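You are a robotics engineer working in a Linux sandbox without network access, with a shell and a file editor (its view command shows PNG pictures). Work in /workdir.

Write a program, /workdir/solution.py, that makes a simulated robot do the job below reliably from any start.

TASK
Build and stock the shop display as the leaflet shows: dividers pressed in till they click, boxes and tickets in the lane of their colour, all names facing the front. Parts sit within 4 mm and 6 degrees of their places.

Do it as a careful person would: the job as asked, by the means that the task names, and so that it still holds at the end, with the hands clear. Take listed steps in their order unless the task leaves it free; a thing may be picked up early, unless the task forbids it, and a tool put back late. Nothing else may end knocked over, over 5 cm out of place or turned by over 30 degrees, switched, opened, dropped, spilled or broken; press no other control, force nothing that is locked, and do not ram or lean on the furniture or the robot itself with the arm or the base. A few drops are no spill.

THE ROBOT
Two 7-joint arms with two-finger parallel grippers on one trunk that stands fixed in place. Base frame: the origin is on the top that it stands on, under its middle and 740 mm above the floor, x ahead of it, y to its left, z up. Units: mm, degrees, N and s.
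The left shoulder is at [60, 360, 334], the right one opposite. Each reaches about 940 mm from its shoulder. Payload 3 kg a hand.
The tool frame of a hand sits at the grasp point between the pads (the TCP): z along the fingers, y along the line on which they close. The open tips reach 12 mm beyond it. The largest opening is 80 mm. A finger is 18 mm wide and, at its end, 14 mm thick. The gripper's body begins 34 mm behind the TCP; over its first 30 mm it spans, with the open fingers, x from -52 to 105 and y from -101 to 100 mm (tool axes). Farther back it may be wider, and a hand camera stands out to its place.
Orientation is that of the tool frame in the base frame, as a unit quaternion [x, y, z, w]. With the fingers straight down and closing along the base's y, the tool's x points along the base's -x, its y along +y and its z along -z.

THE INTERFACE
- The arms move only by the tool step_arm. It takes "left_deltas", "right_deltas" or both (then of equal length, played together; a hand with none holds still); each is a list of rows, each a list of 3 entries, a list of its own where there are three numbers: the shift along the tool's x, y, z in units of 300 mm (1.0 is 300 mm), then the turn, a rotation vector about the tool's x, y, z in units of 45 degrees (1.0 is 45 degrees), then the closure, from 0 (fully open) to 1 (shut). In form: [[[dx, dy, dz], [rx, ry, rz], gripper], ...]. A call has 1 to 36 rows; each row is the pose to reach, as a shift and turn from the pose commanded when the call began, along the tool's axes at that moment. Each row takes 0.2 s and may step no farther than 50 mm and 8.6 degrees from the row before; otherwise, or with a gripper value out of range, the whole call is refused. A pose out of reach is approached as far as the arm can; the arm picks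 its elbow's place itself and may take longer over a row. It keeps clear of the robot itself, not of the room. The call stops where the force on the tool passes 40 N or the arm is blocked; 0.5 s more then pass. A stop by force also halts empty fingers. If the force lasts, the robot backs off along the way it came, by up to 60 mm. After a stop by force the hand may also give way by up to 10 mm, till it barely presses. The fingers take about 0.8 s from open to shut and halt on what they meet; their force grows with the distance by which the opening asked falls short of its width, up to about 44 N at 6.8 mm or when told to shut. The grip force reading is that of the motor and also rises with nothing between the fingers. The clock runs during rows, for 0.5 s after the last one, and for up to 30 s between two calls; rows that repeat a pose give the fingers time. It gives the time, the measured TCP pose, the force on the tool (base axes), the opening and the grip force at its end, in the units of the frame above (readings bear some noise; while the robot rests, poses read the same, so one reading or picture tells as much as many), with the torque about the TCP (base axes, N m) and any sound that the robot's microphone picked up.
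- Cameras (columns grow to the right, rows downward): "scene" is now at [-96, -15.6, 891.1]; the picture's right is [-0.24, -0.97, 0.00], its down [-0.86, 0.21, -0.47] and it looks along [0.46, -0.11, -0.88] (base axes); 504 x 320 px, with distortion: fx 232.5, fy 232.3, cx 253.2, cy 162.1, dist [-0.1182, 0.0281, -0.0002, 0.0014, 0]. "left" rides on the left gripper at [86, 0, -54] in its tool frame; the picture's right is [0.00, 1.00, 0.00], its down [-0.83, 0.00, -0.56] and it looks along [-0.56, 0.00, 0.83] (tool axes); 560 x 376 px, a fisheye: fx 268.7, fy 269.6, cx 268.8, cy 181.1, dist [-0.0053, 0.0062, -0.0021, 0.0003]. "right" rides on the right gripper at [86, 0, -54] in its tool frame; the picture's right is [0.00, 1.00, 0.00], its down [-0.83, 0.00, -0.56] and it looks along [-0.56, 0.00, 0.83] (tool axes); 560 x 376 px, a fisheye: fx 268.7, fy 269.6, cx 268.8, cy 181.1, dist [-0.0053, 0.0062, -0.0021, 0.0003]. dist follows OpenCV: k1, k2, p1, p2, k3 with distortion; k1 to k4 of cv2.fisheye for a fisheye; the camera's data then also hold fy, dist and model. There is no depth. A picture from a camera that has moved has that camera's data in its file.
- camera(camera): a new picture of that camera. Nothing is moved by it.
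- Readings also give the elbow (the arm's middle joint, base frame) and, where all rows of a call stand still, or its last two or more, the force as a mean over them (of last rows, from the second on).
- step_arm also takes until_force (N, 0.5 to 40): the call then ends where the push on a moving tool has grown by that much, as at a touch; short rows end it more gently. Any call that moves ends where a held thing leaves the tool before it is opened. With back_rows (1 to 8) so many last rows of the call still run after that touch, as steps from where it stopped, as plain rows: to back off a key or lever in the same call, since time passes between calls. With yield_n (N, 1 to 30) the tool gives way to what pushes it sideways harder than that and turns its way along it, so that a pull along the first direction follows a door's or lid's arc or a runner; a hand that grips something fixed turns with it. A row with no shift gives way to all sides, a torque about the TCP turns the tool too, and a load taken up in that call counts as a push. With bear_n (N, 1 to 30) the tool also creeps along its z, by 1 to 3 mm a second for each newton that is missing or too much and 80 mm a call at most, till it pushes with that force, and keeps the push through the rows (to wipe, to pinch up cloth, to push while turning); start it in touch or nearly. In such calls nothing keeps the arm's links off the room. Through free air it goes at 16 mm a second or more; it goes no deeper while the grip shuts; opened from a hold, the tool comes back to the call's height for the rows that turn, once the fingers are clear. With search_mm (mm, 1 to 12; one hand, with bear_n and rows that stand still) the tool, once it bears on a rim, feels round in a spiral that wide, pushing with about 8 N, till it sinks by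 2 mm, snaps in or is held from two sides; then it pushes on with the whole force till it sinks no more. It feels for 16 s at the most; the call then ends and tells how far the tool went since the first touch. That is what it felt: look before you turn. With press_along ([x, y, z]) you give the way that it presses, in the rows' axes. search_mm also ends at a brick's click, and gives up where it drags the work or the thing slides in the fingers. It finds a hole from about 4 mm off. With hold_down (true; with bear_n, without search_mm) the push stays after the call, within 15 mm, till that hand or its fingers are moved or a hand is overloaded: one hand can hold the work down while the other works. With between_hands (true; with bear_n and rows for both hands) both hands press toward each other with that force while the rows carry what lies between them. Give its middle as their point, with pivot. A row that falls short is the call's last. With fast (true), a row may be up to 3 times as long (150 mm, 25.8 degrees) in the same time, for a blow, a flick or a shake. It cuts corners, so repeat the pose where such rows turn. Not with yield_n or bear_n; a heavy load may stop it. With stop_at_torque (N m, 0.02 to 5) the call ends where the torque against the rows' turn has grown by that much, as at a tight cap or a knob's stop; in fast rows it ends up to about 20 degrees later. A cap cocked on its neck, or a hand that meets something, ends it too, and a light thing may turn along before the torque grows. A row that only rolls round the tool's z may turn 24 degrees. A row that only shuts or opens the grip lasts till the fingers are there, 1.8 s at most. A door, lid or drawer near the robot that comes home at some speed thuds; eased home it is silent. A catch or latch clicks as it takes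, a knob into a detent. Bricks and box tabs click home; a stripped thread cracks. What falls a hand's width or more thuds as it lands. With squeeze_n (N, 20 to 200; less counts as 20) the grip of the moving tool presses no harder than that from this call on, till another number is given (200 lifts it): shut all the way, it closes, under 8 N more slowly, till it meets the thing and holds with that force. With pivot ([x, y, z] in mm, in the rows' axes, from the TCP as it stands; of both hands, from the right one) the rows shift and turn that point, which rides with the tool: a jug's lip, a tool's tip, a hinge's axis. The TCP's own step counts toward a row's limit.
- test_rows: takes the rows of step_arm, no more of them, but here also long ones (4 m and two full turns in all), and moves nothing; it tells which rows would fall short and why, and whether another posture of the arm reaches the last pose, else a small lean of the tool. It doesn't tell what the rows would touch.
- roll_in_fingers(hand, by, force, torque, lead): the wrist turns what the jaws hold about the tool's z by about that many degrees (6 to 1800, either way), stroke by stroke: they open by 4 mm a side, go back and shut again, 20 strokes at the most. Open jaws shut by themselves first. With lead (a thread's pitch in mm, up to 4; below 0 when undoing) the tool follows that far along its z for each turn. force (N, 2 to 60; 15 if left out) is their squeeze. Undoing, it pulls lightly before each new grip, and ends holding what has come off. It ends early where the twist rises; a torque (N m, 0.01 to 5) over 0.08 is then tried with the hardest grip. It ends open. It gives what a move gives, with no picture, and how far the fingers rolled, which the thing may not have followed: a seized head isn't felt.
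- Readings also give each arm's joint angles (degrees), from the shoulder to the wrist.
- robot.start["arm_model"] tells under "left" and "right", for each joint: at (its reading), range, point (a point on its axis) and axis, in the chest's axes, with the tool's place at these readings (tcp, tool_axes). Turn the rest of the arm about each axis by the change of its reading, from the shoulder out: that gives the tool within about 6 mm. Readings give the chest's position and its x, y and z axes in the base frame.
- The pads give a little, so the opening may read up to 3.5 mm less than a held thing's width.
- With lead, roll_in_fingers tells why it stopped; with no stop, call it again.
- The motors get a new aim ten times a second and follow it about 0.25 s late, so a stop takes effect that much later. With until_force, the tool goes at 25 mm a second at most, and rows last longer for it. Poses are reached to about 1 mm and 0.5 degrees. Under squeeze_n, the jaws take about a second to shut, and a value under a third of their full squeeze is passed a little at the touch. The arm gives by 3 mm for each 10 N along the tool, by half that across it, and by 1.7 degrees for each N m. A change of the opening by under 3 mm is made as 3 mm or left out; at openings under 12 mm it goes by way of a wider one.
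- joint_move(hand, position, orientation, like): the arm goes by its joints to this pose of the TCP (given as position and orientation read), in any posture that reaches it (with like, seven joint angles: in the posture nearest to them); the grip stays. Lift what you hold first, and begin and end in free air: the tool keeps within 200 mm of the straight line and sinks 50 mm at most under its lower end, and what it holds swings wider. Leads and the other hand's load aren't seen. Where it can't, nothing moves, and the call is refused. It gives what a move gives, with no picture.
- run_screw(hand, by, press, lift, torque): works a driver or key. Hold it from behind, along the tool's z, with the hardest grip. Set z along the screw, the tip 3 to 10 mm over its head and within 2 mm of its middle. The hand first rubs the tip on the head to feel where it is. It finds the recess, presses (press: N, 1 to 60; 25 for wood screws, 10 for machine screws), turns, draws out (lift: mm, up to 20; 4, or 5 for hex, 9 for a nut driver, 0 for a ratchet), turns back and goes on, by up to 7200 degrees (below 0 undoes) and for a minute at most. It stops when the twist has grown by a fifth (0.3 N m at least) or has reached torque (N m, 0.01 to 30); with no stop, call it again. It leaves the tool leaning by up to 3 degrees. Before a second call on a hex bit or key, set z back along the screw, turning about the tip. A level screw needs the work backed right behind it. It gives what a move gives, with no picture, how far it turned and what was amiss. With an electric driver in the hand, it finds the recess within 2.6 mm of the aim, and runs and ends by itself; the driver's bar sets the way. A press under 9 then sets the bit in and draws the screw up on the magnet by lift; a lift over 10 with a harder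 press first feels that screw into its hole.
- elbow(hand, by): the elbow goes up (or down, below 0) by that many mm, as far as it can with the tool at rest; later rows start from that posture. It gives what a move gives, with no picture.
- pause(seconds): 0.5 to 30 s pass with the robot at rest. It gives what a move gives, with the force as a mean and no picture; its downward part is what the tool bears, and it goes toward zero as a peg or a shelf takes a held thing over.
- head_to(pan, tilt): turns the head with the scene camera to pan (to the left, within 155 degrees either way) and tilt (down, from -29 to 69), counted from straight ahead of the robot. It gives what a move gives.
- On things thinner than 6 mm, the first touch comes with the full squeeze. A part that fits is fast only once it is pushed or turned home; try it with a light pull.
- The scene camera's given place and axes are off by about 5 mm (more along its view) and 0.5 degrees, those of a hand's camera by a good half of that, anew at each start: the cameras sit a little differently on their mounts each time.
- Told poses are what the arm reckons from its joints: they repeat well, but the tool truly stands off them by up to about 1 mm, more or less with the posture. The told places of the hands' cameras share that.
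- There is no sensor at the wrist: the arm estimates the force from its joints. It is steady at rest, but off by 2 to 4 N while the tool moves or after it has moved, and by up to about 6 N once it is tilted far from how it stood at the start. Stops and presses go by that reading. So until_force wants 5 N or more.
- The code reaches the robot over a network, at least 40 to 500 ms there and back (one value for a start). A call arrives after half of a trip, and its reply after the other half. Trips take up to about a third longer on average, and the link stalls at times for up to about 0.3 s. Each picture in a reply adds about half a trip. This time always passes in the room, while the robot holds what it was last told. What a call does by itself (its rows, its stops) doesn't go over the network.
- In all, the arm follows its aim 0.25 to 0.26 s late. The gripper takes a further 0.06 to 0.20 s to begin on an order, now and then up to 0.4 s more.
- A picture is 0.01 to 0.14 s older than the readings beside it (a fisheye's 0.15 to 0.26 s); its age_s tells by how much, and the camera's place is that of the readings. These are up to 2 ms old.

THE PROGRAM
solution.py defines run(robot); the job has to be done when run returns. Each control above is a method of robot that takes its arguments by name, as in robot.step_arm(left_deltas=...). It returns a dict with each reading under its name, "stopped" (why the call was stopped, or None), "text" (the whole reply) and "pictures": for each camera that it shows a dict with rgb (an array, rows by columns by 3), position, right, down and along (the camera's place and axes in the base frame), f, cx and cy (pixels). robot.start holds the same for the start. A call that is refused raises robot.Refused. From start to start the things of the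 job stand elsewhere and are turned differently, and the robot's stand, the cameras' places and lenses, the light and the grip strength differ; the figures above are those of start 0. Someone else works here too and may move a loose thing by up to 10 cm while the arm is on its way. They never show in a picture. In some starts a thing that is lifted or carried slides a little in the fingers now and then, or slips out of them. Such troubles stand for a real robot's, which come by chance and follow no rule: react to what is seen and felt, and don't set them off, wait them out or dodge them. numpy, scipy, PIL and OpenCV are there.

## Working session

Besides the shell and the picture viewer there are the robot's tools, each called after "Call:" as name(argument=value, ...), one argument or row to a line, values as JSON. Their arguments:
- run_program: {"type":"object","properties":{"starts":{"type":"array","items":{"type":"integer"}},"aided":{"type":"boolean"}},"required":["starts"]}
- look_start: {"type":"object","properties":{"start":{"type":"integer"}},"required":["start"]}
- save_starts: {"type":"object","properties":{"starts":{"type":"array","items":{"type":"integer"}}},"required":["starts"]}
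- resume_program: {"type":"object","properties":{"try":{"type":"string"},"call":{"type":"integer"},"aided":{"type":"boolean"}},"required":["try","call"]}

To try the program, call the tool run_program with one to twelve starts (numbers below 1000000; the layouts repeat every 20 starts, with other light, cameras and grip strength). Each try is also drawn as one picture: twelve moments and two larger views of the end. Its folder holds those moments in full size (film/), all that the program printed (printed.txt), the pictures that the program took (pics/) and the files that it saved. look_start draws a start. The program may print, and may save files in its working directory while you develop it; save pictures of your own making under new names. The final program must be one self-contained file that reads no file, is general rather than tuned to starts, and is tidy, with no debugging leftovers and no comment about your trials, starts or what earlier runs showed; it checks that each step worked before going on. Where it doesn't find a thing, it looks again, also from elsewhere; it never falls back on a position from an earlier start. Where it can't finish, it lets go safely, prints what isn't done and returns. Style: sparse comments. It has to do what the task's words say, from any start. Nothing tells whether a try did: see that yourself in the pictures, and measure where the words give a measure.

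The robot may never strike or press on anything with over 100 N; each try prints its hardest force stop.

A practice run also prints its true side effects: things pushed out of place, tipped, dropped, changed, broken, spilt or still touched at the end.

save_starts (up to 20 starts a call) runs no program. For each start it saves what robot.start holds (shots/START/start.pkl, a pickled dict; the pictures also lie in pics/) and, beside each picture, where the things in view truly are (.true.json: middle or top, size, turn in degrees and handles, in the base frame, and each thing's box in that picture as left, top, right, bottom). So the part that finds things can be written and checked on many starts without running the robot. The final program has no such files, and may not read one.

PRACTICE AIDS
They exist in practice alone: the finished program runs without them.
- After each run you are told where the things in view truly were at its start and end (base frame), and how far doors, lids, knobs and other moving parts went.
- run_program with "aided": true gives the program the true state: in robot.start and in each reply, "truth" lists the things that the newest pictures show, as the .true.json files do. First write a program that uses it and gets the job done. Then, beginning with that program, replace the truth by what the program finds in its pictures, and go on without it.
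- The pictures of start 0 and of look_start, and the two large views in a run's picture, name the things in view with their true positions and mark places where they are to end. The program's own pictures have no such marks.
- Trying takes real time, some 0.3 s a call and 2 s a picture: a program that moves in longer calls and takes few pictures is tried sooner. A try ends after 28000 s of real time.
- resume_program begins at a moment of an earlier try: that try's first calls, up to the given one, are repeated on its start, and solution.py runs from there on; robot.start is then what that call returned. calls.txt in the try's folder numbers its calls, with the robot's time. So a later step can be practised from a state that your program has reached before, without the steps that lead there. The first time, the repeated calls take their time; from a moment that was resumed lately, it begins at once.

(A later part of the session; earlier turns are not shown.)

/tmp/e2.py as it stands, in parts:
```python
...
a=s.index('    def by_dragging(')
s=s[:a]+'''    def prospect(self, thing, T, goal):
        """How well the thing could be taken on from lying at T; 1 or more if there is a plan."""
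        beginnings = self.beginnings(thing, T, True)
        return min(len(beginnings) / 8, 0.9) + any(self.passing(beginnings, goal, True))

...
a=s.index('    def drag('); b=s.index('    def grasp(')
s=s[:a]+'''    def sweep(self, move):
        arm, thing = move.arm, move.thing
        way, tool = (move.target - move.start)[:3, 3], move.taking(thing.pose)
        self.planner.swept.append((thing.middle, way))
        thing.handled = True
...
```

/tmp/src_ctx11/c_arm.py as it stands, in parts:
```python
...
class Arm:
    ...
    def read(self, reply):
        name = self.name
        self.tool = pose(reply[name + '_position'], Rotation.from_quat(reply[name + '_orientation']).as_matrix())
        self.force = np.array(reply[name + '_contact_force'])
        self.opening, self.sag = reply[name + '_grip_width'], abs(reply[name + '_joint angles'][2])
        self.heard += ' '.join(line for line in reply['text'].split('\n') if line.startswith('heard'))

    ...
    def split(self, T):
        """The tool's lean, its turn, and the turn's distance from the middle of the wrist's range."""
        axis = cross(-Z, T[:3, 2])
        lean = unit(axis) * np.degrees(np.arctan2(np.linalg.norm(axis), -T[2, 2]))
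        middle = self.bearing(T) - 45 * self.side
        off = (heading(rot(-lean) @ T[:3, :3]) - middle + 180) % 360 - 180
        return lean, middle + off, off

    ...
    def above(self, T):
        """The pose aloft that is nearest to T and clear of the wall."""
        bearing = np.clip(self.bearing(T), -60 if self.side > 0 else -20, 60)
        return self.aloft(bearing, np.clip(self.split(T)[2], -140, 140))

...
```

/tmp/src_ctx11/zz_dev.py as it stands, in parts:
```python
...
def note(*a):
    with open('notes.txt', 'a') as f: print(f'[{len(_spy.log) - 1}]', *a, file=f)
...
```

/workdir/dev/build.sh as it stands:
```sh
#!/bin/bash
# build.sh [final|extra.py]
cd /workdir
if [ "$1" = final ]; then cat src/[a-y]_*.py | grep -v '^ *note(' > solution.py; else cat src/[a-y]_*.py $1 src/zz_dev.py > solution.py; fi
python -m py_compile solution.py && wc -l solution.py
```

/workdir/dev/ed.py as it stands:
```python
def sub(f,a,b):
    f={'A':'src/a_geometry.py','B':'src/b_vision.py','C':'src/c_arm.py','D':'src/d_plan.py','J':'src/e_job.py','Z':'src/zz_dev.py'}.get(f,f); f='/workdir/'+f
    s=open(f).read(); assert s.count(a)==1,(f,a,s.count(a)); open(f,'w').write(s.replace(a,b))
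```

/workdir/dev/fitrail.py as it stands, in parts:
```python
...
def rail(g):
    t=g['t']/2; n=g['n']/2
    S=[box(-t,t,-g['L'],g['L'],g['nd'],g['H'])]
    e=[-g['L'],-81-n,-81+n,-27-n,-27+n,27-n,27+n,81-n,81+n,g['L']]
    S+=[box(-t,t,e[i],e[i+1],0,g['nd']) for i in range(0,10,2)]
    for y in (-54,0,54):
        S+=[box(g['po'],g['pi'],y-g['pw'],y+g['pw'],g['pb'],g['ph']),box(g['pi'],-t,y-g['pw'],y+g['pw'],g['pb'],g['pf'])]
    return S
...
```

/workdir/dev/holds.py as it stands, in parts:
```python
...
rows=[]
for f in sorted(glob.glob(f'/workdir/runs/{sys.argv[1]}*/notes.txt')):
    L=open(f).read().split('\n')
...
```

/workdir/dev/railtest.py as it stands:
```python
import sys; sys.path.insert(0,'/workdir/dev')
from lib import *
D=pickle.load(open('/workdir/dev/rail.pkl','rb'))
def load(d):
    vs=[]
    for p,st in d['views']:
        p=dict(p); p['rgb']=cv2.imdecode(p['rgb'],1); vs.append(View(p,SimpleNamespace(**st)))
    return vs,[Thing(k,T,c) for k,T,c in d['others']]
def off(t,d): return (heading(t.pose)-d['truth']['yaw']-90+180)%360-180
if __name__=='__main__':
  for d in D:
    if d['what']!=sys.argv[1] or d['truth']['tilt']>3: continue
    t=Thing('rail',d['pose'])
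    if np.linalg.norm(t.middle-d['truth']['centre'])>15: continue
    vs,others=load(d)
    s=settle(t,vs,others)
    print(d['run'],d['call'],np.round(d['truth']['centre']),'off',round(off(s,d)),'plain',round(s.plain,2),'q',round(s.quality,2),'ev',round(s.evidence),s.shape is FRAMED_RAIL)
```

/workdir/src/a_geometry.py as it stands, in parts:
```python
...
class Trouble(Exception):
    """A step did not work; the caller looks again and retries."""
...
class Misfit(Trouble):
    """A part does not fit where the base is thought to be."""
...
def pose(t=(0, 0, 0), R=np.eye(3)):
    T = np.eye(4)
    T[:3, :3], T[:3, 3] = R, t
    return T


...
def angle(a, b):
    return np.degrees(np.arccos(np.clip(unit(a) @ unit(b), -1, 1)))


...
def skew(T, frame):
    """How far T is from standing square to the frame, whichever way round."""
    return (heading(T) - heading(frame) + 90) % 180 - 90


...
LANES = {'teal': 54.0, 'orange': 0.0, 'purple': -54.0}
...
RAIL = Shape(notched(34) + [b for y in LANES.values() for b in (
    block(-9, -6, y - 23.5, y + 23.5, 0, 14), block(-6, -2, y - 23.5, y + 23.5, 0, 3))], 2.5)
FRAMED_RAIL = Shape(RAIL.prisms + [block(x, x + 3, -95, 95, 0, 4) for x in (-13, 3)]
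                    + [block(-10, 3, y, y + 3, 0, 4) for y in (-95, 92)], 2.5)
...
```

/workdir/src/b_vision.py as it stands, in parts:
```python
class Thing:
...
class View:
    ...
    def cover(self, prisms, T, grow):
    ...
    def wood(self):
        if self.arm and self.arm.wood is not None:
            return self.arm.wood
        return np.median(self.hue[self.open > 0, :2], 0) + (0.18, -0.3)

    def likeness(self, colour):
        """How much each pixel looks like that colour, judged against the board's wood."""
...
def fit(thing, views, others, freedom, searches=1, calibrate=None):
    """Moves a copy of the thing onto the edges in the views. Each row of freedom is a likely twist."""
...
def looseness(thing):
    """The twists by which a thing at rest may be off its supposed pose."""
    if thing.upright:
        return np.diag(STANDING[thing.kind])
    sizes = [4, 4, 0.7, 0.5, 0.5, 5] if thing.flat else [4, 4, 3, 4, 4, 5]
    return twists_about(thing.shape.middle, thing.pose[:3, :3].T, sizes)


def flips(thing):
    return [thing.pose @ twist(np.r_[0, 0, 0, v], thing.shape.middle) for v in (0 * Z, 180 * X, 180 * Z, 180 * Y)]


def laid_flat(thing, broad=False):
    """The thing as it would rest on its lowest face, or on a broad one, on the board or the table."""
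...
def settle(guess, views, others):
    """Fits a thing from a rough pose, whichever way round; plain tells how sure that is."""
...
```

```bash
cd /workdir; cat > dev/railtest2.py <<'E'
import sys; sys.path.insert(0,'/workdir/dev')
from railtest import *
out=[]
for d in D[int(sys.argv[1])::2]:
    if d['truth']['tilt']>3: continue
    t=Thing('rail',d['pose'])
    if np.linalg.norm(t.middle-d['truth']['centre'])>15: continue
    vs,others=load(d)
    g=laid_flat(t); ways=flips(g)[::2]
    if abs(off(g,d))>90: ways=ways[::-1]
    fits=[fit(Thing('rail',T),vs,others,looseness(g),2) for T in ways]
    fr=[fit(Thing('rail',T,shape=FRAMED_RAIL),vs,others,looseness(g),2) for T in ways]
    out.append((d['run'],d['call'],[(f.pose,f.evidence,f.quality) for f in fits+fr]))
pickle.dump(out,open(f'/tmp/rf{sys.argv[1]}.pkl','wb'))
E
(python dev/railtest2.py 0 & python dev/railtest2.py 1; wait)
cat > dev/railtest3.py <<'E'
import sys; sys.path.insert(0,'/workdir/dev')
from railtest import *
F={(r,c):f for k in '01' for r,c,f in pickle.load(open(f'/tmp/rf{k}.pkl','rb'))}
res={}
def lips(T,vs,others):
    pts=np.array([(x,y+dy,z) for y in LANES.values() for dy in np.arange(-20,21,2.) for x,z in ((-7.5,14.5),(-4,3.5),(-4,14.5))])
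    return pts
for d in D:
    if (d['run'],d['call']) not in F: continue
    f=F[d['run'],d['call']]; vs,others=load(d)
    best=[b if b[1]>a[1] and abs(skew(b[0],others[0].pose))<2 else a for a,b in zip(f[:2],f[2:])]
    ev=(best[0][1]-best[1][1])/max(best[0][1],best[1][1],60)
    s=0;n=0
    for v in vs:
        free=v.open.copy()
        for o in others: 
            if o.kind=='panel': free*=1-v.cover(o.shape.prisms,o.pose,1)
        c=[v.cover(RAIL.prisms,b[0],0).astype(float) for b in best]
        dd=(c[0]-c[1])*free
        u,w=(v.hue[...,:2]-v.wood()).transpose(2,0,1)
        s+=(dd*(2*v.likeness('rail')-1)).sum(); n+=abs(dd).sum()
    res.setdefault(d['what'],[]).append((round(ev,2),round(s/(n+200),2),d['run']))
for k,r in res.items():
    print(k); print(sorted(r)[:14]); print(sorted(r,key=lambda x:x[1])[:14]); print(sorted(round(a+b,2) for a,b,_ in r)[:14])
E
python dev/railtest3.py
```

```text
survey
[(np.float64(0.03), np.float64(-0.0), '041_start197'), (np.float64(0.15), np.float64(-0.16), '034_start116'), (np.float64(0.18), np.float64(0.12), '033_start71'), (np.float64(0.18), np.float64(0.31), '040_start191'), (np.float64(0.19), np.float64(-0.28), '033_start76'), (np.float64(0.19), np.float64(-0.17), '027_start56'), (np.float64(0.19), np.float64(-0.01), '036_start157'), (np.float64(0.2), np.float64(0.36), '024_start31'), (np.float64(0.36), np.float64(0.53), '033_start83'), (np.float64(0.37), np.float64(0.53), '036_start159'), (np.float64(0.39), np.float64(0.51), '035_start126'), (np.float64(0.4), np.float64(0.68), '033_start81'), (np.float64(0.4), np.float64(0.69), '027_start41'), (np.float64(0.42), np.float64(0.58), '041_start187')]
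[(np.float64(0.19), np.float64(-0.28), '033_start76'), (np.float64(0.19), np.float64(-0.17), '027_start56'), (np.float64(0.15), np.float64(-0.16), '034_start116'), (np.float64(0.19), np.float64(-0.01), '036_start157'), (np.float64(0.03), np.float64(-0.0), '041_start197'), (np.float64(0.8), np.float64(0.01), '040_start185'), (np.float64(0.8), np.float64(0.08), '040_start184'), (np.float64(0.76), np.float64(0.1), '030_start64'), (np.float64(0.72), np.float64(0.12), '030_start65'), (np.float64(0.18), np.float64(0.12), '033_start71'), (np.float64(0.62), np.float64(0.14), '036_start152'), (np.float64(0.69), np.float64(0.17), '033_start84'), (np.float64(0.8), np.float64(0.26), '036_start158'), (np.float64(0.18), np.float64(0.31), '040_start191')]
[np.float64(-0.09), np.float64(-0.01), np.float64(0.02), np.float64(0.03), np.float64(0.18), np.float64(0.3), np.float64(0.49), np.float64(0.56), np.float64(0.76), np.float64(0.81), np.float64(0.84), np.float64(0.85), np.float64(0.86), np.float64(0.86)]
front
[(np.float64(-0.09), np.float64(0.14), '040_start185'), (np.float64(-0.04), np.float64(-0.09), '036_start141'), (np.float64(-0.03), np.float64(-0.01), '036_start159'), (np.float64(0.05), np.float64(-0.16), '041_start197'), (np.float64(0.05), np.float64(0.35), '033_start87'), (np.float64(0.06), np.float64(0.14), '034_start107'), (np.float64(0.07), np.float64(-0.11), '041_start197'), (np.float64(0.09), np.float64(0.41), '040_start191'), (np.float64(0.11), np.float64(-0.27), '027_start56'), (np.float64(0.12), np.float64(0.14), '040_start184'), (np.float64(0.12), np.float64(0.54), '034_start100'), (np.float64(0.13), np.float64(0.68), '040_start191'), (np.float64(0.14), np.float64(0.29), '035_start121'), (np.float64(0.18), np.float64(0.43), '034_start102')]
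[(np.float64(0.26), np.float64(-0.34), '034_start116'), (np.float64(0.11), np.float64(-0.27), '027_start56'), (np.float64(0.19), np.float64(-0.27), '033_start76'), (np.float64(0.05), np.float64(-0.16), '041_start197'), (np.float64(0.22), np.float64(-0.12), '034_start103'), (np.float64(0.07), np.float64(-0.11), '041_start197'), (np.float64(-0.04), np.float64(-0.09), '036_start141'), (np.float64(0.26), np.float64(-0.02), '033_start81'), (np.float64(0.31), np.float64(-0.01), '033_start83'), (np.float64(-0.03), np.float64(-0.01), '036_start159'), (np.float64(0.39), np.float64(0.05), '034_start101'), (np.float64(0.22), np.float64(0.14), '033_start84'), (np.float64(0.06), np.float64(0.14), '034_start107'), (np.float64(0.12), np.float64(0.14), '040_start184')]
[np.float64(-0.16), np.float64(-0.13), np.float64(-0.11), np.float64(-0.08), np.float64(-0.08), np.float64(-0.04), np.float64(-0.04), np.float64(0.05), np.float64(0.1), np.float64(0.2), np.float64(0.24), np.float64(0.26), np.float64(0.3), np.float64(0.36)]
pick
[(np.float64(-0.12), np.float64(0.14), '030_start65'), (np.float64(-0.11), np.float64(0.33), '030_start64'), (np.float64(-0.07), np.float64(0.43), '034_start100'), (np.float64(-0.01), np.float64(0.45), '030_start68'), (np.float64(0.07), np.float64(-0.09), '033_start76'), (np.float64(0.11), np.float64(-0.04), '034_start107'), (np.float64(0.12), np.float64(0.05), '033_start87'), (np.float64(0.15), np.float64(0.43), '041_start195'), (np.float64(0.19), np.float64(-0.24), '041_start210'), (np.float64(0.2), np.float64(-0.11), '041_start187'), (np.float64(0.22), np.float64(0.25), '041_start187'), (np.float64(0.23), np.float64(0.31), '024_start31'), (np.float64(0.31), np.float64(-0.2), '035_start130'), (np.float64(0.31), np.float64(0.56), '033_start76')]
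[(np.float64(0.19), np.float64(-0.24), '041_start210'), (np.float64(0.31), np.float64(-0.2), '035_start130'), (np.float64(0.39), np.float64(-0.18), '027_start48'), (np.float64(0.53), np.float64(-0.13), '030_start69'), (np.float64(0.2), np.float64(-0.11), '041_start187'), (np.float64(0.48), np.float64(-0.1), '035_start126'), (np.float64(0.07), np.float64(-0.09), '033_start76'), (np.float64(0.66), np.float64(-0.09), '036_start159'), (np.float64(0.38), np.float64(-0.09), '040_start190'), (np.float64(0.11), np.float64(-0.04), '034_start107'), (np.float64(0.83), np.float64(-0.03), '041_start181'), (np.float64(0.59), np.float64(0.03), '030_start66'), (np.float64(0.71), np.float64(0.03), '034_start103'), (np.float64(0.65), np.float64(0.04), '035_start135')]
[np.float64(-0.05), np.float64(-0.02), np.float64(0.02), np.float64(0.07), np.float64(0.09), np.float64(0.11), np.float64(0.17), np.float64(0.21), np.float64(0.22), np.float64(0.29), np.float64(0.36), np.float64(0.38), np.float64(0.4), np.float64(0.44)]
```

```bash
cd /workdir; cp -r src /tmp/src_ctx12; cat > /tmp/e.py <<'E'
import sys; sys.path.insert(0,'/workdir/dev')
from ed import sub
sub('J', """            if shift < 4:
                break
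        for other in""", """            if shift < 4:
                break
        if thing.kind == 'rail' and thing.upright:
            self.check_pockets(thing, views)
        for other in""")
sub('J', """    def sweep(self, move):""", """    def check_pockets(self, rail, views):
        \"\"\"Which side the rail's pockets are on shows best from straight above.\"\"\"
        seen = settle(rail, views, self.bench.others(rail))
        note('pockets', seen.plain, round(angle(seen.pose[:3, 0], rail.pose[:3, 0])))
        if seen.plain > 0.2:
            rail.plain = max(rail.plain, seen.plain)
            if angle(seen.pose[:3, 0], rail.pose[:3, 0]) > 90:
                rail.pose = seen.pose
                raise Trouble('the rail is the other way round')

    def sweep(self, move):""")
sub('J', """        else:
            raise Misfit(f'the {arm.load} does not go in')""", """        else:
            if kind == 'rail':
                arm.load.plain = 0
            raise Misfit(f'the {arm.load} does not go in')""")
E
python /tmp/e.py; dev/build.sh; cat dev/resume.sh; grep -h inspect runs/041_start195/notes.txt runs/041_start181/notes.txt
```

```text
2066 solution.py
#!/bin/bash
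# resume.sh RUN LOGCALL [LASTSTAGE] : resumes at the last snapshot at or before that log index
cd /workdir; dev/build.sh $EXTRA >/dev/null
python - "$@" <<'P'
import sys,pickle,zlib,base64
run,k=sys.argv[1],int(sys.argv[2]); last=int(sys.argv[3]) if len(sys.argv)>3 else 99
tag,call,s=[x for x in pickle.load(open(f'runs/{run}/snaps.pkl','rb')) if (x[0] if isinstance(x[0],int) else x[0][1])<=k][-1]
pt=None if isinstance(tag,int) else [float(v) for v in tag[2]]
open('solution.py','a').write(f'_RESUME = ({k}, {base64.b64encode(zlib.compress(s))!r}, {last}, {call}, {pt})\n'); print('tag',tag,'call',call)
P
[481] inspect purple box [-0.68  0.14  0.07] [-0.04 -0.07  0.42] 0.84 167 <err [ 0.4 -0.2 -0.4] yaw 0 tilt 0>
[481] inspect orange box [0.06 0.39 0.16] [-0.1  -0.04  0.09] 0.82 192 <err [ 0.1  0.  -0.3] yaw 0 tilt 0>
[481] inspect teal box [ 0.76 -1.89  0.11] [ 0.06 -0.09 -0.26] 0.85 213 <err [ 0.9 -0.3 -0.3] yaw -0 tilt 0>
[481] inspect purple box [0.39 0.06 0.32] [-0.1   0.08 -0.2 ] 0.67 171 <err [ 1.8 -0.3 -0.7] yaw -0 tilt 0>
[481] inspect orange box [ 0.06 -1.23  0.15] [-0.06 -0.24 -0.09] 0.58 191 <err [ 0.5 -0.6 -0.9] yaw -0 tilt 0>
[481] inspect teal box [-0.9  -2.13  0.42] [-0.06 -0.   -0.48] 0.85 226 <err [ 0.6 -0.5 -0.6] yaw -0 tilt 0>
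[481] inspect panel [-0.95 -0.63  0.24] [ 0.01 -0.4  -0.01] 0.81 220 <err [ 1.2 -0.  -0.2] yaw -0 tilt 0>
[481] inspect orange ticket [-1.29 -0.78  0.04] [ 0.01 -0.02 -2.79] 0.64 85 <err [ 0.  -0.2 -0.2] yaw -3 tilt 0>
[481] inspect teal ticket [2.02 0.88 0.11] [-0.02  0.17  1.28] 0.71 103 <err [ 3.4  1.5 -0.2] yaw 1 tilt 0>
[481] inspect purple ticket [-0.61 -1.45  0.01] [ 0.    0.   -0.37] 0.72 91 <err [ 0.7 -0.8 -0.3] yaw -0 tilt 0>
[503] inspect purple box [0.83 0.32 0.49] [-0.05 -0.02  0.49] 0.81 223 <err [-0.5  0.2  0.7] yaw 1 tilt 0>
[503] inspect orange box [ 0.21 -0.09  0.2 ] [ 0.06 -0.17 -0.47] 0.69 200 <err [-0.2 -0.2  0.3] yaw -0 tilt 0>
[503] inspect teal box [ 0.91 -0.68  0.01] [ 0.06  0.03 -0.1 ] 0.85 174 <err [-0.5  0.2  0.1] yaw -0 tilt 0>
[503] inspect purple box [0.49 0.6  0.93] [ 0.01 -0.18 -0.63] 0.81 226 <err [-0.6  0.5  0.6] yaw -1 tilt 0>
[503] inspect orange box [0.58 1.61 0.11] [-0.    0.05 -0.13] 0.6 196 <err [-0.5  0.5 -0.3] yaw -0 tilt 0>
[503] inspect teal box [-0.45  0.32  0.57] [-0.06 -0.02 -0.6 ] 0.84 180 <err [-0.6  0.2  0.1] yaw -1 tilt 0>
[503] inspect panel [ 1.3   0.18 -0.05] [0.02 1.26 0.06] 0.83 236 <err [-0.1  0.1  0.1] yaw 0 tilt 1>
[503] inspect orange ticket [0.46 0.68 0.01] [-0.01  0.02 -0.61] 0.89 82 <err [-0.7  0.5  0.3] yaw -1 tilt 0>
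[503] inspect teal ticket [-0.12 -0.04 -0.01] [-0.    0.    0.27] 0.66 93 <err [-0.3 -0.2  0.2] yaw 0 tilt 0>
[503] inspect purple ticket [ 1.9  -0.63  0.01] [-0.01  0.11 -4.62] 0.62 92 <err [ 0.8 -0.8  0.4] yaw -5 tilt 0>
```

```bash
cd /workdir; dev/build.sh final
```

```text
1948 solution.py
```

Call:
run_program(
  starts=[237,222],
)

```text
start 237: the program ran to its end; ended at 976 s after 534 calls; force stops 1, the hardest at 40 N; side effects: none; picture: runs/042_start237/film.png
truly, at the start (base frame, mm): front rail middle [364.0, -274.0, 26.0], turned -89.0 degrees; back panel middle [460.0, -260.0, 85.0], turned -90.0 degrees; teal floss box middle [338.0, 350.0, 45.0], turned -84.0 degrees; teal floss box middle [438.0, 180.0, 45.0], turned -100.0 degrees; teal price ticket middle [253.0, 270.0, 28.0], turned -90.0 degrees; orange plaster box middle [338.0, 265.0, 45.0], turned -20.0 degrees; orange plaster box middle [438.0, 350.0, 45.0], turned -90.0 degrees; orange price ticket middle [253.0, 190.0, 28.0], turned -90.0 degrees; purple cotton bud box middle [338.0, 180.0, 45.0], turned -98.0 degrees; purple cotton bud box middle [438.0, 265.0, 45.0], turned -76.0 degrees; purple price ticket middle [253.0, 350.0, 28.0], turned -90.0 degrees; lane divider middle [283.0, -175.0, 42.0], turned -90.0 degrees; lane divider middle [283.0, -231.0, 42.0], turned -90.0 degrees; lane divider middle [283.0, -287.0, 42.0], turned -90.0 degrees; lane divider middle [283.0, -343.0, 42.0], turned -90.0 degrees; display leaflet middle [606.0, 359.0, 133.0], turned -90.0 degrees
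truly, at the end (base frame, mm): front rail middle [308.0, 10.0, 35.0], turned -90.0 degrees; back panel middle [395.0, 11.0, 94.0], turned -90.0 degrees; teal floss box middle [372.0, 63.0, 90.0], turned -90.0 degrees; teal floss box middle [331.0, 63.0, 66.0], turned -91.0 degrees; teal price ticket middle [308.0, 64.0, 41.0], turned -90.0 degrees; orange plaster box middle [330.0, 11.0, 66.0], turned -91.0 degrees; orange plaster box middle [373.0, 10.0, 90.0], turned -91.0 degrees; orange price ticket middle [307.0, 10.0, 41.0], turned -90.0 degrees; purple cotton bud box middle [331.0, -44.0, 66.0], turned -91.0 degrees; purple cotton bud box middle [372.0, -43.0, 90.0], turned -91.0 degrees; purple price ticket middle [307.0, -44.0, 41.0], turned -90.0 degrees; lane divider middle [353.0, 91.0, 51.0], turned -90.0 degrees; lane divider middle [353.0, 37.0, 51.0], turned -90.0 degrees; lane divider middle [353.0, -17.0, 51.0], turned -90.0 degrees; lane divider middle [353.0, -71.0, 51.0], turned -90.0 degrees
Trouble with the teal ticket: stopped in row 10 (right hand): the held thing left the tool.
The display is built and stocked.

start 222: the program ran to its end; ended at 917 s after 513 calls; force stops 0; side effects: none; picture: runs/042_start222/film.png
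truly, at the start (base frame, mm): front rail middle [466.0, -70.0, 11.0], turned -76.0 degrees; back panel middle [410.0, -310.0, 85.0], turned -90.0 degrees; teal floss box middle [288.0, 300.0, 45.0], turned -84.0 degrees; teal floss box middle [388.0, 130.0, 45.0], turned -100.0 degrees; teal price ticket middle [203.0, 220.0, 28.0], turned -90.0 degrees; orange plaster box middle [288.0, 215.0, 45.0], turned -20.0 degrees; orange plaster box middle [388.0, 300.0, 45.0], turned -90.0 degrees; orange price ticket middle [203.0, 140.0, 28.0], turned -90.0 degrees; purple cotton bud box middle [291.0, 154.0, 45.0], turned 110.0 degrees; purple cotton bud box middle [407.0, 209.0, 45.0], turned 73.0 degrees; purple price ticket middle [203.0, 300.0, 28.0], turned -90.0 degrees; lane divider middle [233.0, -225.0, 42.0], turned -90.0 degrees; lane divider middle [233.0, -281.0, 42.0], turned -90.0 degrees; lane divider middle [233.0, -337.0, 42.0], turned -90.0 degrees; lane divider middle [233.0, -393.0, 42.0], turned -90.0 degrees; display leaflet middle [566.0, 263.0, 133.0], turned -92.0 degrees
truly, at the end (base frame, mm): front rail middle [257.0, -40.0, 35.0], turned -90.0 degrees; back panel middle [344.0, -39.0, 94.0], turned -90.0 degrees; teal floss box middle [322.0, 14.0, 90.0], turned -90.0 degrees; teal floss box middle [280.0, 13.0, 66.0], turned -90.0 degrees; teal price ticket middle [257.0, 14.0, 41.0], turned -90.0 degrees; orange plaster box middle [281.0, -39.0, 66.0], turned -90.0 degrees; orange plaster box middle [323.0, -40.0, 90.0], turned -90.0 degrees; orange price ticket middle [257.0, -40.0, 41.0], turned -90.0 degrees; purple cotton bud box middle [280.0, -94.0, 66.0], turned -90.0 degrees; purple cotton bud box middle [324.0, -94.0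, 90.0], turned -90.0 degrees; purple price ticket middle [257.0, -94.0, 41.0], turned -90.0 degrees; lane divider middle [302.0, 41.0, 51.0], turned -90.0 degrees; lane divider middle [303.0, -13.0, 51.0], turned -90.0 degrees; lane divider middle [303.0, -67.0, 51.0], turned -90.0 degrees; lane divider middle [303.0, -121.0, 51.0], turned -90.0 degrees
The display is built and stocked.
```

```bash
cd /workdir; ls runs | tail -3; cp solution.py dev/final_042.py; wc -l solution.py
```

```text
041_start210
042_start222
042_start237
1948 solution.py
```

View /workdir/runs/042_start237/film.png

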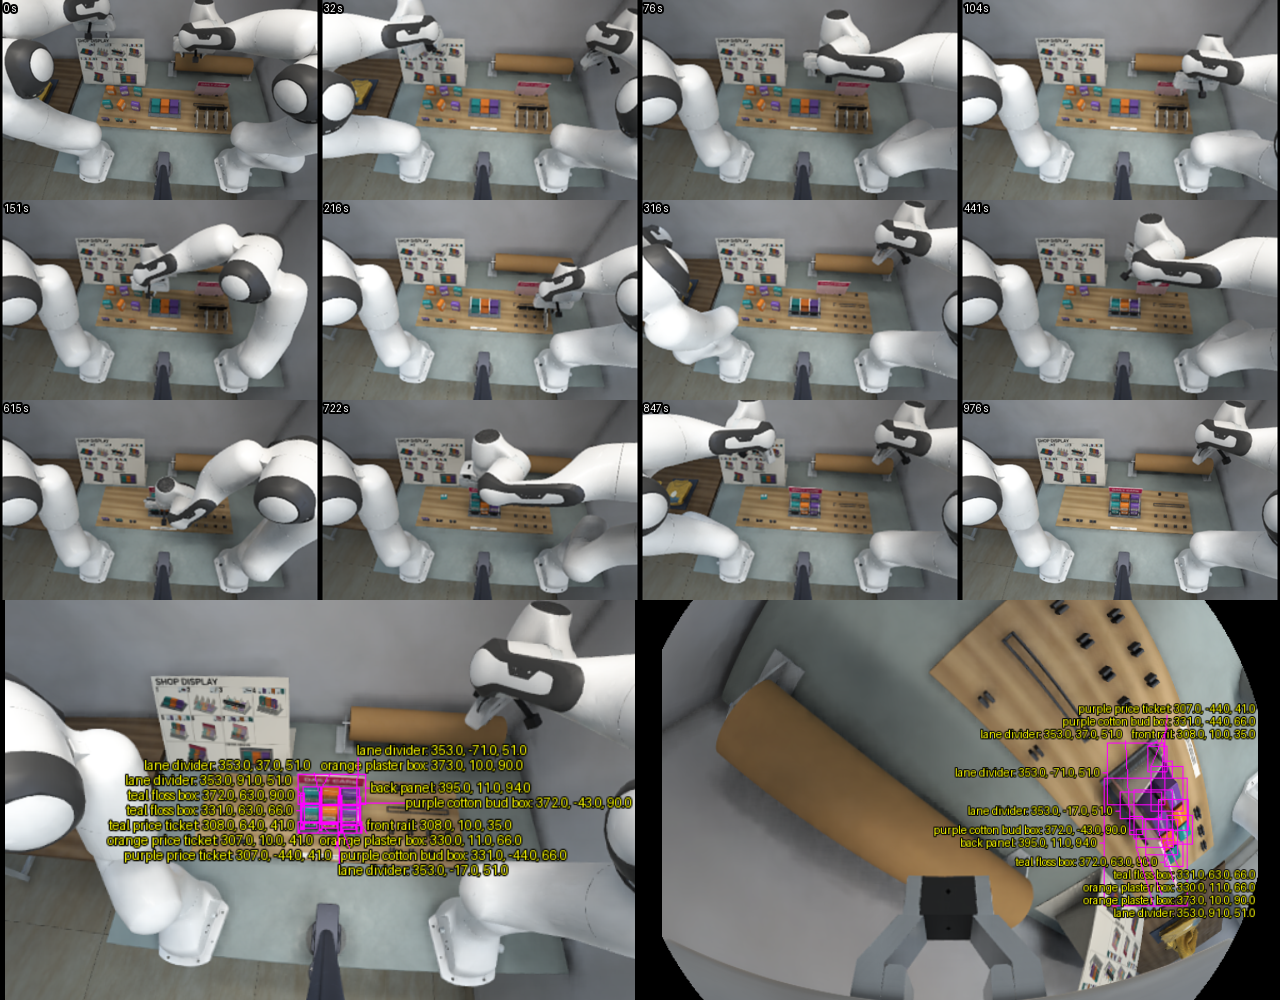

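```bash
cd /workdir; dev/build.sh; cat > dev/check.py <<'E'
"""check.py PREFIX : end-state check from the last truth in the log (aided runs)."""
import sys,glob,pickle,numpy as np
for d in sorted(glob.glob(f'/workdir/runs/{sys.argv[1]}*')):
    print(d.split('/')[-1], open(d+'/printed.txt').read().strip().replace('\n',' | ')[-600:])
E
```

```text
2066 solution.py
```

Call:
run_program(
  starts=[223,224,225,226,227,228],
  aided=true,
)

```text
start 223: the program ran to its end; ended at 1033 s after 508 calls; force stops 0; side effects: none; picture: runs/043_start223/film.png
truly, at the start (base frame, mm): front rail middle [399.0, -146.0, 26.0], turned 93.0 degrees; back panel middle [411.0, -360.0, 85.0], turned -90.0 degrees; teal floss box middle [288.0, 250.0, 45.0], turned -84.0 degrees; teal floss box middle [388.0, 80.0, 45.0], turned -100.0 degrees; teal price ticket middle [203.0, 170.0, 28.0], turned -90.0 degrees; orange plaster box middle [288.0, 165.0, 45.0], turned -20.0 degrees; orange plaster box middle [388.0, 250.0, 45.0], turned -90.0 degrees; orange price ticket middle [203.0, 90.0, 28.0], turned -90.0 degrees; purple cotton bud box middle [288.0, 80.0, 45.0], turned -98.0 degrees; purple cotton bud box middle [408.0, 177.0, 45.0], turned 172.0 degrees; purple price ticket middle [203.0, 250.0, 28.0], turned -90.0 degrees; lane divider middle [233.0, -275.0, 42.0], turned -90.0 degrees; lane divider middle [233.0, -331.0, 42.0], turned -90.0 degrees; lane divider middle [233.0, -387.0, 42.0], turned -90.0 degrees; lane divider middle [233.0, -443.0, 42.0], turned -90.0 degrees; display leaflet middle [562.0, 253.0, 133.0], turned -89.0 degrees
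truly, at the end (base frame, mm): front rail middle [258.0, -90.0, 35.0], turned -90.0 degrees; back panel middle [345.0, -90.0, 94.0], turned -90.0 degrees; teal floss box middle [324.0, -36.0, 90.0], turned -90.0 degrees; teal floss box middle [280.0, -36.0, 66.0], turned -90.0 degrees; teal price ticket middle [257.0, -37.0, 41.0], turned -90.0 degrees; orange plaster box middle [281.0, -91.0, 66.0], turned -90.0 degrees; orange plaster box middle [323.0, -91.0, 90.0], turned -90.0 degrees; orange price ticket middle [258.0, -91.0, 41.0], turned -90.0 degrees; purple cotton bud box middle [281.0, -143.0, 66.0], turned -90.0 degrees; purple cotton bud box middle [322.0, -144.0, 90.0], turned -90.0 degrees; purple price ticket middle [257.0, -144.0, 41.0], turned -90.0 degrees; lane divider middle [303.0, -9.0, 51.0], turned -90.0 degrees; lane divider middle [303.0, -63.0, 51.0], turned -90.0 degrees; lane divider middle [303.0, -117.0, 51.0], turned -90.0 degrees; lane divider middle [303.0, -171.0, 51.0], turned -90.0 degrees; display base middle [303.0, -90.0, 34.0], turned -90.0 degrees
The display is built and stocked.

start 224: the program ran to its end; ended at 1191 s after 638 calls; force stops 0; side effects: none; picture: runs/043_start224/film.png
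truly, at the start (base frame, mm): front rail middle [434.0, -260.0, 26.0], turned -96.0 degrees; back panel middle [460.0, -260.0, 85.0], turned -90.0 degrees; teal floss box middle [338.0, 350.0, 45.0], turned -84.0 degrees; teal floss box middle [438.0, 180.0, 45.0], turned -100.0 degrees; teal price ticket middle [253.0, 270.0, 28.0], turned -90.0 degrees; orange plaster box middle [338.0, 265.0, 45.0], turned -20.0 degrees; orange plaster box middle [455.0, 331.0, 45.0], turned 96.0 degrees; orange price ticket middle [253.0, 190.0, 28.0], turned -90.0 degrees; purple cotton bud box middle [338.0, 180.0, 45.0], turned -98.0 degrees; purple cotton bud box middle [438.0, 265.0, 45.0], turned -76.0 degrees; purple price ticket middle [253.0, 350.0, 28.0], turned -90.0 degrees; lane divider middle [283.0, -175.0, 42.0], turned -90.0 degrees; lane divider middle [283.0, -231.0, 42.0], turned -90.0 degrees; lane divider middle [283.0, -287.0, 42.0], turned -90.0 degrees; lane divider middle [283.0, -343.0, 42.0], turned -90.0 degrees; display leaflet middle [623.0, 340.0, 133.0], turned -90.0 degrees
truly, at the end (base frame, mm): front rail middle [308.0, 10.0, 35.0], turned -90.0 degrees; back panel middle [395.0, 11.0, 94.0], turned -90.0 degrees; teal floss box middle [374.0, 65.0, 90.0], turned -90.0 degrees; teal floss box middle [331.0, 64.0, 66.0], turned -90.0 degrees; teal price ticket middle [307.0, 64.0, 41.0], turned -90.0 degrees; orange plaster box middle [330.0, 10.0, 66.0], turned -90.0 degrees; orange plaster box middle [373.0, 10.0, 90.0], turned -89.0 degrees; orange price ticket middle [308.0, 10.0, 41.0], turned -90.0 degrees; purple cotton bud box middle [330.0, -45.0, 66.0], turned -90.0 degrees; purple cotton bud box middle [373.0, -45.0,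 90.0], turned -90.0 degrees; purple price ticket middle [307.0, -44.0, 41.0], turned -90.0 degrees; lane divider middle [353.0, 91.0, 51.0], turned -90.0 degrees; lane divider middle [353.0, 37.0, 51.0], turned -90.0 degrees; lane divider middle [353.0, -17.0, 51.0], turned -90.0 degrees; lane divider middle [353.0, -71.0, 51.0], turned -90.0 degrees
Trouble with the rail: the left arm cannot swing round.
The display is built and stocked.

start 225: the program ran to its end; ended at 853 s after 496 calls; force stops 0; side effects: none; picture: runs/043_start225/film.png
truly, at the start (base frame, mm): front rail middle [376.0, -248.0, 26.0], turned -82.0 degrees; back panel middle [411.0, -310.0, 85.0], turned -90.0 degrees; teal floss box middle [288.0, 300.0, 45.0], turned -84.0 degrees; teal floss box middle [368.0, 143.0, 45.0], turned -80.0 degrees; teal price ticket middle [203.0, 220.0, 28.0], turned -90.0 degrees; orange plaster box middle [288.0, 215.0, 45.0], turned -20.0 degrees; orange plaster box middle [388.0, 300.0, 45.0], turned -90.0 degrees; orange price ticket middle [203.0, 140.0, 28.0], turned -90.0 degrees; purple cotton bud box middle [288.0, 130.0, 45.0], turned -98.0 degrees; purple cotton bud box middle [388.0, 215.0, 45.0], turned -76.0 degrees; purple price ticket middle [203.0, 300.0, 28.0], turned -90.0 degrees; lane divider middle [233.0, -225.0, 42.0], turned -90.0 degrees; lane divider middle [233.0, -281.0, 42.0], turned -90.0 degrees; lane divider middle [233.0, -337.0, 42.0], turned -90.0 degrees; lane divider middle [233.0, -393.0, 42.0], turned -90.0 degrees; display leaflet middle [559.0, 288.0, 133.0], turned -89.0 degrees
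truly, at the end (base frame, mm): front rail middle [257.0, -40.0, 35.0], turned -90.0 degrees; back panel middle [344.0, -40.0, 94.0], turned -90.0 degrees; teal floss box middle [324.0, 15.0, 90.0], turned -90.0 degrees; teal floss box middle [280.0, 13.0, 66.0], turned -90.0 degrees; teal price ticket middle [257.0, 14.0, 41.0], turned -90.0 degrees; orange plaster box middle [281.0, -39.0, 66.0], turned -91.0 degrees; orange plaster box middle [324.0, -39.0, 90.0], turned -91.0 degrees; orange price ticket middle [257.0, -40.0, 41.0], turned -90.0 degrees; purple cotton bud box middle [282.0, -93.0, 66.0], turned -90.0 degrees; purple cotton bud box middle [324.0, -93.0, 90.0], turned -90.0 degrees; purple price ticket middle [256.0, -94.0, 41.0], turned -90.0 degrees; lane divider middle [303.0, 41.0, 51.0], turned -90.0 degrees; lane divider middle [303.0, -13.0, 51.0], turned -90.0 degrees; lane divider middle [303.0, -67.0, 51.0], turned -90.0 degrees; lane divider middle [303.0, -121.0, 51.0], turned -90.0 degrees
The display is built and stocked.

start 226: the program ran to its end; ended at 928 s after 455 calls; force stops 0; side effects: none; picture: runs/043_start226/film.png
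truly, at the start (base frame, mm): front rail middle [390.0, -360.0, 26.0], turned -90.0 degrees; back panel middle [460.0, -360.0, 85.0], turned -90.0 degrees; teal floss box middle [338.0, 250.0, 45.0], turned -84.0 degrees; teal floss box middle [438.0, 80.0, 45.0], turned -100.0 degrees; teal price ticket middle [253.0, 170.0, 28.0], turned -90.0 degrees; orange plaster box middle [348.0, 154.0, 45.0], turned -66.0 degrees; orange plaster box middle [457.0, 241.0, 45.0], turned -95.0 degrees; orange price ticket middle [253.0, 90.0, 28.0], turned -90.0 degrees; purple cotton bud box middle [338.0, 80.0, 45.0], turned -98.0 degrees; purple cotton bud box middle [438.0, 165.0, 45.0], turned -76.0 degrees; purple price ticket middle [253.0, 250.0, 28.0], turned -90.0 degrees; lane divider middle [283.0, -275.0, 42.0], turned -90.0 degrees; lane divider middle [283.0, -331.0, 42.0], turned -90.0 degrees; lane divider middle [283.0, -387.0, 42.0], turned -90.0 degrees; lane divider middle [283.0, -443.0, 42.0], turned -90.0 degrees; display leaflet middle [608.0, 233.0, 133.0], turned -90.0 degrees
truly, at the end (base frame, mm): front rail middle [307.0, -90.0, 35.0], turned -90.0 degrees; back panel middle [395.0, -90.0, 94.0], turned -90.0 degrees; teal floss box middle [372.0, -36.0, 90.0], turned -90.0 degrees; teal floss box middle [330.0, -37.0, 66.0], turned -91.0 degrees; teal price ticket middle [307.0, -36.0, 41.0], turned -90.0 degrees; orange plaster box middle [331.0, -89.0, 66.0], turned -91.0 degrees; orange plaster box middle [374.0, -89.0, 90.0], turned -91.0 degrees; orange price ticket middle [307.0, -90.0, 41.0], turned -90.0 degrees; purple cotton bud box middle [329.0, -142.0, 66.0], turned -90.0 degrees; purple cotton bud box middle [372.0,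 -144.0, 90.0], turned -90.0 degrees; purple price ticket middle [307.0, -144.0, 41.0], turned -90.0 degrees; lane divider middle [353.0, -9.0, 51.0], turned -90.0 degrees; lane divider middle [352.0, -63.0, 51.0], turned -90.0 degrees; lane divider middle [352.0, -117.0, 51.0], turned -90.0 degrees; lane divider middle [352.0, -171.0, 51.0], turned -90.0 degrees; display base middle [352.0, -90.0, 34.0], turned -90.0 degrees
The display is built and stocked.

start 227: the program ran to its end; ended at 1038 s after 573 calls; force stops 0; side effects: none; picture: runs/043_start227/film.png
truly, at the start (base frame, mm): front rail middle [340.0, -410.0, 26.0], turned -90.0 degrees; back panel middle [410.0, -410.0, 85.0], turned -90.0 degrees; teal floss box middle [288.0, 200.0, 45.0], turned -84.0 degrees; teal floss box middle [388.0, 30.0, 45.0], turned -100.0 degrees; teal price ticket middle [203.0, 120.0, 28.0], turned -90.0 degrees; orange plaster box middle [288.0, 115.0, 45.0], turned -20.0 degrees; orange plaster box middle [394.0, 216.0, 45.0], turned -131.0 degrees; orange price ticket middle [203.0, 40.0, 28.0], turned -90.0 degrees; purple cotton bud box middle [288.0, 30.0, 45.0], turned -98.0 degrees; purple cotton bud box middle [388.0, 115.0, 45.0], turned -76.0 degrees; purple price ticket middle [203.0, 200.0, 28.0], turned -90.0 degrees; lane divider middle [233.0, -325.0, 42.0], turned -90.0 degrees; lane divider middle [233.0, -381.0, 42.0], turned -90.0 degrees; lane divider middle [233.0, -437.0, 42.0], turned -90.0 degrees; lane divider middle [233.0, -493.0, 42.0], turned -90.0 degrees; display leaflet middle [566.0, 143.0, 133.0], turned -88.0 degrees
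truly, at the end (base frame, mm): front rail middle [257.0, -141.0, 35.0], turned -90.0 degrees; back panel middle [346.0, -140.0, 94.0], turned -90.0 degrees; teal floss box middle [324.0, -86.0, 90.0], turned -90.0 degrees; teal floss box middle [280.0, -86.0, 66.0], turned -90.0 degrees; teal price ticket middle [257.0, -86.0, 41.0], turned -90.0 degrees; orange plaster box middle [280.0, -140.0, 66.0], turned -90.0 degrees; orange plaster box middle [322.0, -140.0, 90.0], turned -90.0 degrees; orange price ticket middle [257.0, -141.0, 41.0], turned -90.0 degrees; purple cotton bud box middle [280.0, -195.0, 66.0], turned -90.0 degrees; purple cotton bud box middle [323.0, -193.0, 90.0], turned -91.0 degrees; purple price ticket middle [256.0, -195.0, 41.0], turned -90.0 degrees; lane divider middle [303.0, -59.0, 51.0], turned -90.0 degrees; lane divider middle [303.0, -113.0, 51.0], turned -90.0 degrees; lane divider middle [302.0, -167.0, 51.0], turned -90.0 degrees; lane divider middle [302.0, -221.0, 51.0], turned -90.0 degrees; display base middle [303.0, -140.0, 34.0], turned -90.0 degrees
The display is built and stocked.

start 228: the program ran to its end; ended at 1363 s after 734 calls; force stops 2, the hardest at 40 N; side effects: none; picture: runs/043_start228/film.png
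truly, at the start (base frame, mm): front rail middle [390.0, -260.0, 26.0], turned -90.0 degrees; back panel middle [460.0, -260.0, 85.0], turned -90.0 degrees; teal floss box middle [338.0, 350.0, 45.0], turned -84.0 degrees; teal floss box middle [456.0, 178.0, 45.0], turned 110.0 degrees; teal price ticket middle [253.0, 270.0, 28.0], turned -90.0 degrees; orange plaster box middle [338.0, 265.0, 45.0], turned -20.0 degrees; orange plaster box middle [438.0, 350.0, 45.0], turned -90.0 degrees; orange price ticket middle [253.0, 190.0, 28.0], turned -90.0 degrees; purple cotton bud box middle [351.0, 182.0, 45.0], turned 176.0 degrees; purple cotton bud box middle [438.0, 265.0, 45.0], turned -76.0 degrees; purple price ticket middle [253.0, 350.0, 28.0], turned -90.0 degrees; lane divider middle [283.0, -175.0, 42.0], turned -90.0 degrees; lane divider middle [283.0, -231.0, 42.0], turned -90.0 degrees; lane divider middle [283.0, -287.0, 42.0], turned -90.0 degrees; lane divider middle [283.0, -343.0, 42.0], turned -90.0 degrees; display leaflet middle [615.0, 350.0, 133.0], turned -92.0 degrees
truly, at the end (base frame, mm): front rail middle [307.0, 11.0, 35.0], turned -90.0 degrees; back panel middle [395.0, 10.0, 94.0], turned -90.0 degrees; teal floss box middle [373.0, 64.0, 90.0], turned -90.0 degrees; teal floss box middle [332.0, 64.0, 66.0], turned -91.0 degrees; teal price ticket middle [307.0, 64.0, 41.0], turned -90.0 degrees; orange plaster box middle [373.0, 11.0, 90.0], turned -90.0 degrees; orange plaster box middle [331.0, 10.0, 66.0], turned -90.0 degrees; orange price ticket middle [307.0, 11.0, 41.0], turned -90.0 degrees; purple cotton bud box middle [330.0, -44.0, 66.0], turned -90.0 degrees; purple cotton bud box middle [373.0, -44.0,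 90.0], turned -90.0 degrees; purple price ticket middle [307.0, -43.0, 41.0], turned -90.0 degrees; lane divider middle [353.0, 91.0, 51.0], turned -90.0 degrees; lane divider middle [353.0, 37.0, 51.0], turned -90.0 degrees; lane divider middle [353.0, -17.0, 51.0], turned -90.0 degrees; lane divider middle [353.0, -71.0, 51.0], turned -90.0 degrees
Trouble with the orange box: stopped in row 12 (left hand): the held thing left the tool.
Trouble with the orange box: the fingers met something beside the orange box.
Trouble with the teal ticket: stopped in row 33 (right hand): the held thing left the tool.
Trouble with the teal ticket: stopped in row 17 (left hand): the held thing left the tool.
Trouble with the teal ticket: the teal ticket is the other way round.
The display is built and stocked.
```

```bash
cd /workdir; cat dev/n.sh; grep -n -B14 -A14 "cannot swing" runs/043_start224/notes.txt | cut -c1-260
```

```text
#!/bin/bash
# n.sh RUN FROM TO [width] : notes between two calls
awk -v a=$2 -v b=$3 '{n=substr($1,2,length($1)-2)+0; if(n>=a&&n<=b)print}' /workdir/runs/$1/notes.txt | grep -v "^\S* \(base\|press\|held\|TEST\)" | sed 's/array(//g; s/\.,/,/g; s/\.\])/]/g; s/  */ /g' | cut -c1-${4:-200}
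52-[147] press 70.9 [ 1.1  0.3 13.1] 
53-[148] press 70.8 [ 0.3 -1.1 19. ] 
54-[149] press 70.8 [-1.8 -1.  24.8] 
55-[156] press 87.0 [ 1.  -1.4  5.5] 
56-[157] press 86.8 [-1.2 -2.9 12.1] 
57-[158] press 86.7 [-3.4 -4.3 18.6] 
58-[159] press 85.8 [-4.9 -5.2 21.1] heard: snap
59-[161] confirm divider [-0.3  -0.2   0.03] [0.23 0.   0.09] 0.87 72 <err [ 0.1 -0.8 -1.5] yaw 0 tilt 0> <err [ 0.4 -0.6 -1.6] yaw 0 tilt 0>
60-[161] STEP ('rail', 'rail', (-42, 0, 9)) 1
61-[163] plan [('panel', 'right', [0.0, -10.0, 145.0], 4, [466.0, -161.0, 9.0])] 28
62-[166] pick panel right [  0. -10. 145.] -0.0 [-3. -3. 90.] moved [-0.69 -0.07 -0.02] [ 0.02 -0.77  0.11] 0.86 164 <err [ 0.  -0.9 -0.4] yaw 0 tilt 5>
63-[169] grasp panel right 4 4.0 [ 2.   0.  -0.4] <err [ 0.  -0.9 -0.4] yaw 0 tilt 5>
64-[174] STEP ('rail', 'rail', (-42, 0, 9)) 2
65-[190] REFUSED joint_move it found no way there; nothing moved
66:[190] TROUBLE the left arm cannot swing round
67-[202] stock [('panel', array([ 459., -161.,   85.]), 0, 0.84, 0.53), ('rail', array([ 434., -261.,   25.]), -6, 0.81, 0.58)]
68-[202] STEP ('rail', 'rail', (-42, 0, 9)) 3
69-[284] plan [('panel', 'right', [0.0, -10.0, 145.0], 4, [465.0, -131.0, 9.0])] 299
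70-[287] pick panel right [  0. -10. 145.] -0.0 [-3. -4. 90.] moved [ 0.23  0.5  -0.  ] [-0.04 -0.24  0.1 ] 0.96 120 <err [ 0.4 -0.6 -0.5] yaw 0 tilt 5>
71-[290] grasp panel right 4 4.0 [ 2.1 -0.5 -0.2] <err [ 0.4 -0.6 -0.5] yaw 0 tilt 5>
72-[295] STEP ('rail', 'rail', (-42, 0, 9)) 4
73-[299] plan [('rail', 'right', [0.0, -75.0, 33.0], 4, [354.0, -261.0, 8.0])] 5
74-[302] pick rail right [  0. -75.  33.] -0.0 [-13.  10.  83.] moved [0.   1.51 0.  ] [ 0.07  0.82 -0.26] 0.69 197 <err [ 0.3  0.7 -0.9] yaw -0 tilt 0>
75-[302] pockets 0.026394196525745643 2
76-[305] grasp rail right 4 3.4 [3.3 1.1 0.1] <err [ 0.3  0.7 -0.9] yaw -0 tilt 1>
77-[309] held rail <err [-0.7  0.9 -1.1] yaw 0 tilt 0>
78-[309] hold rail ([0.2, -0.2, -0.6], [-0.0, -0.0, 0.0], 0.76, 25) ([0.2, -0.2, -0.6], [-0.0, -0.0, 0.0], 0.76, 25)
79-[311] lower rail True -0.2 [0.5 1.4 0.9] 
80-[313] STEP ('rail', 'rail', (-42, 0, 9)) 5
```

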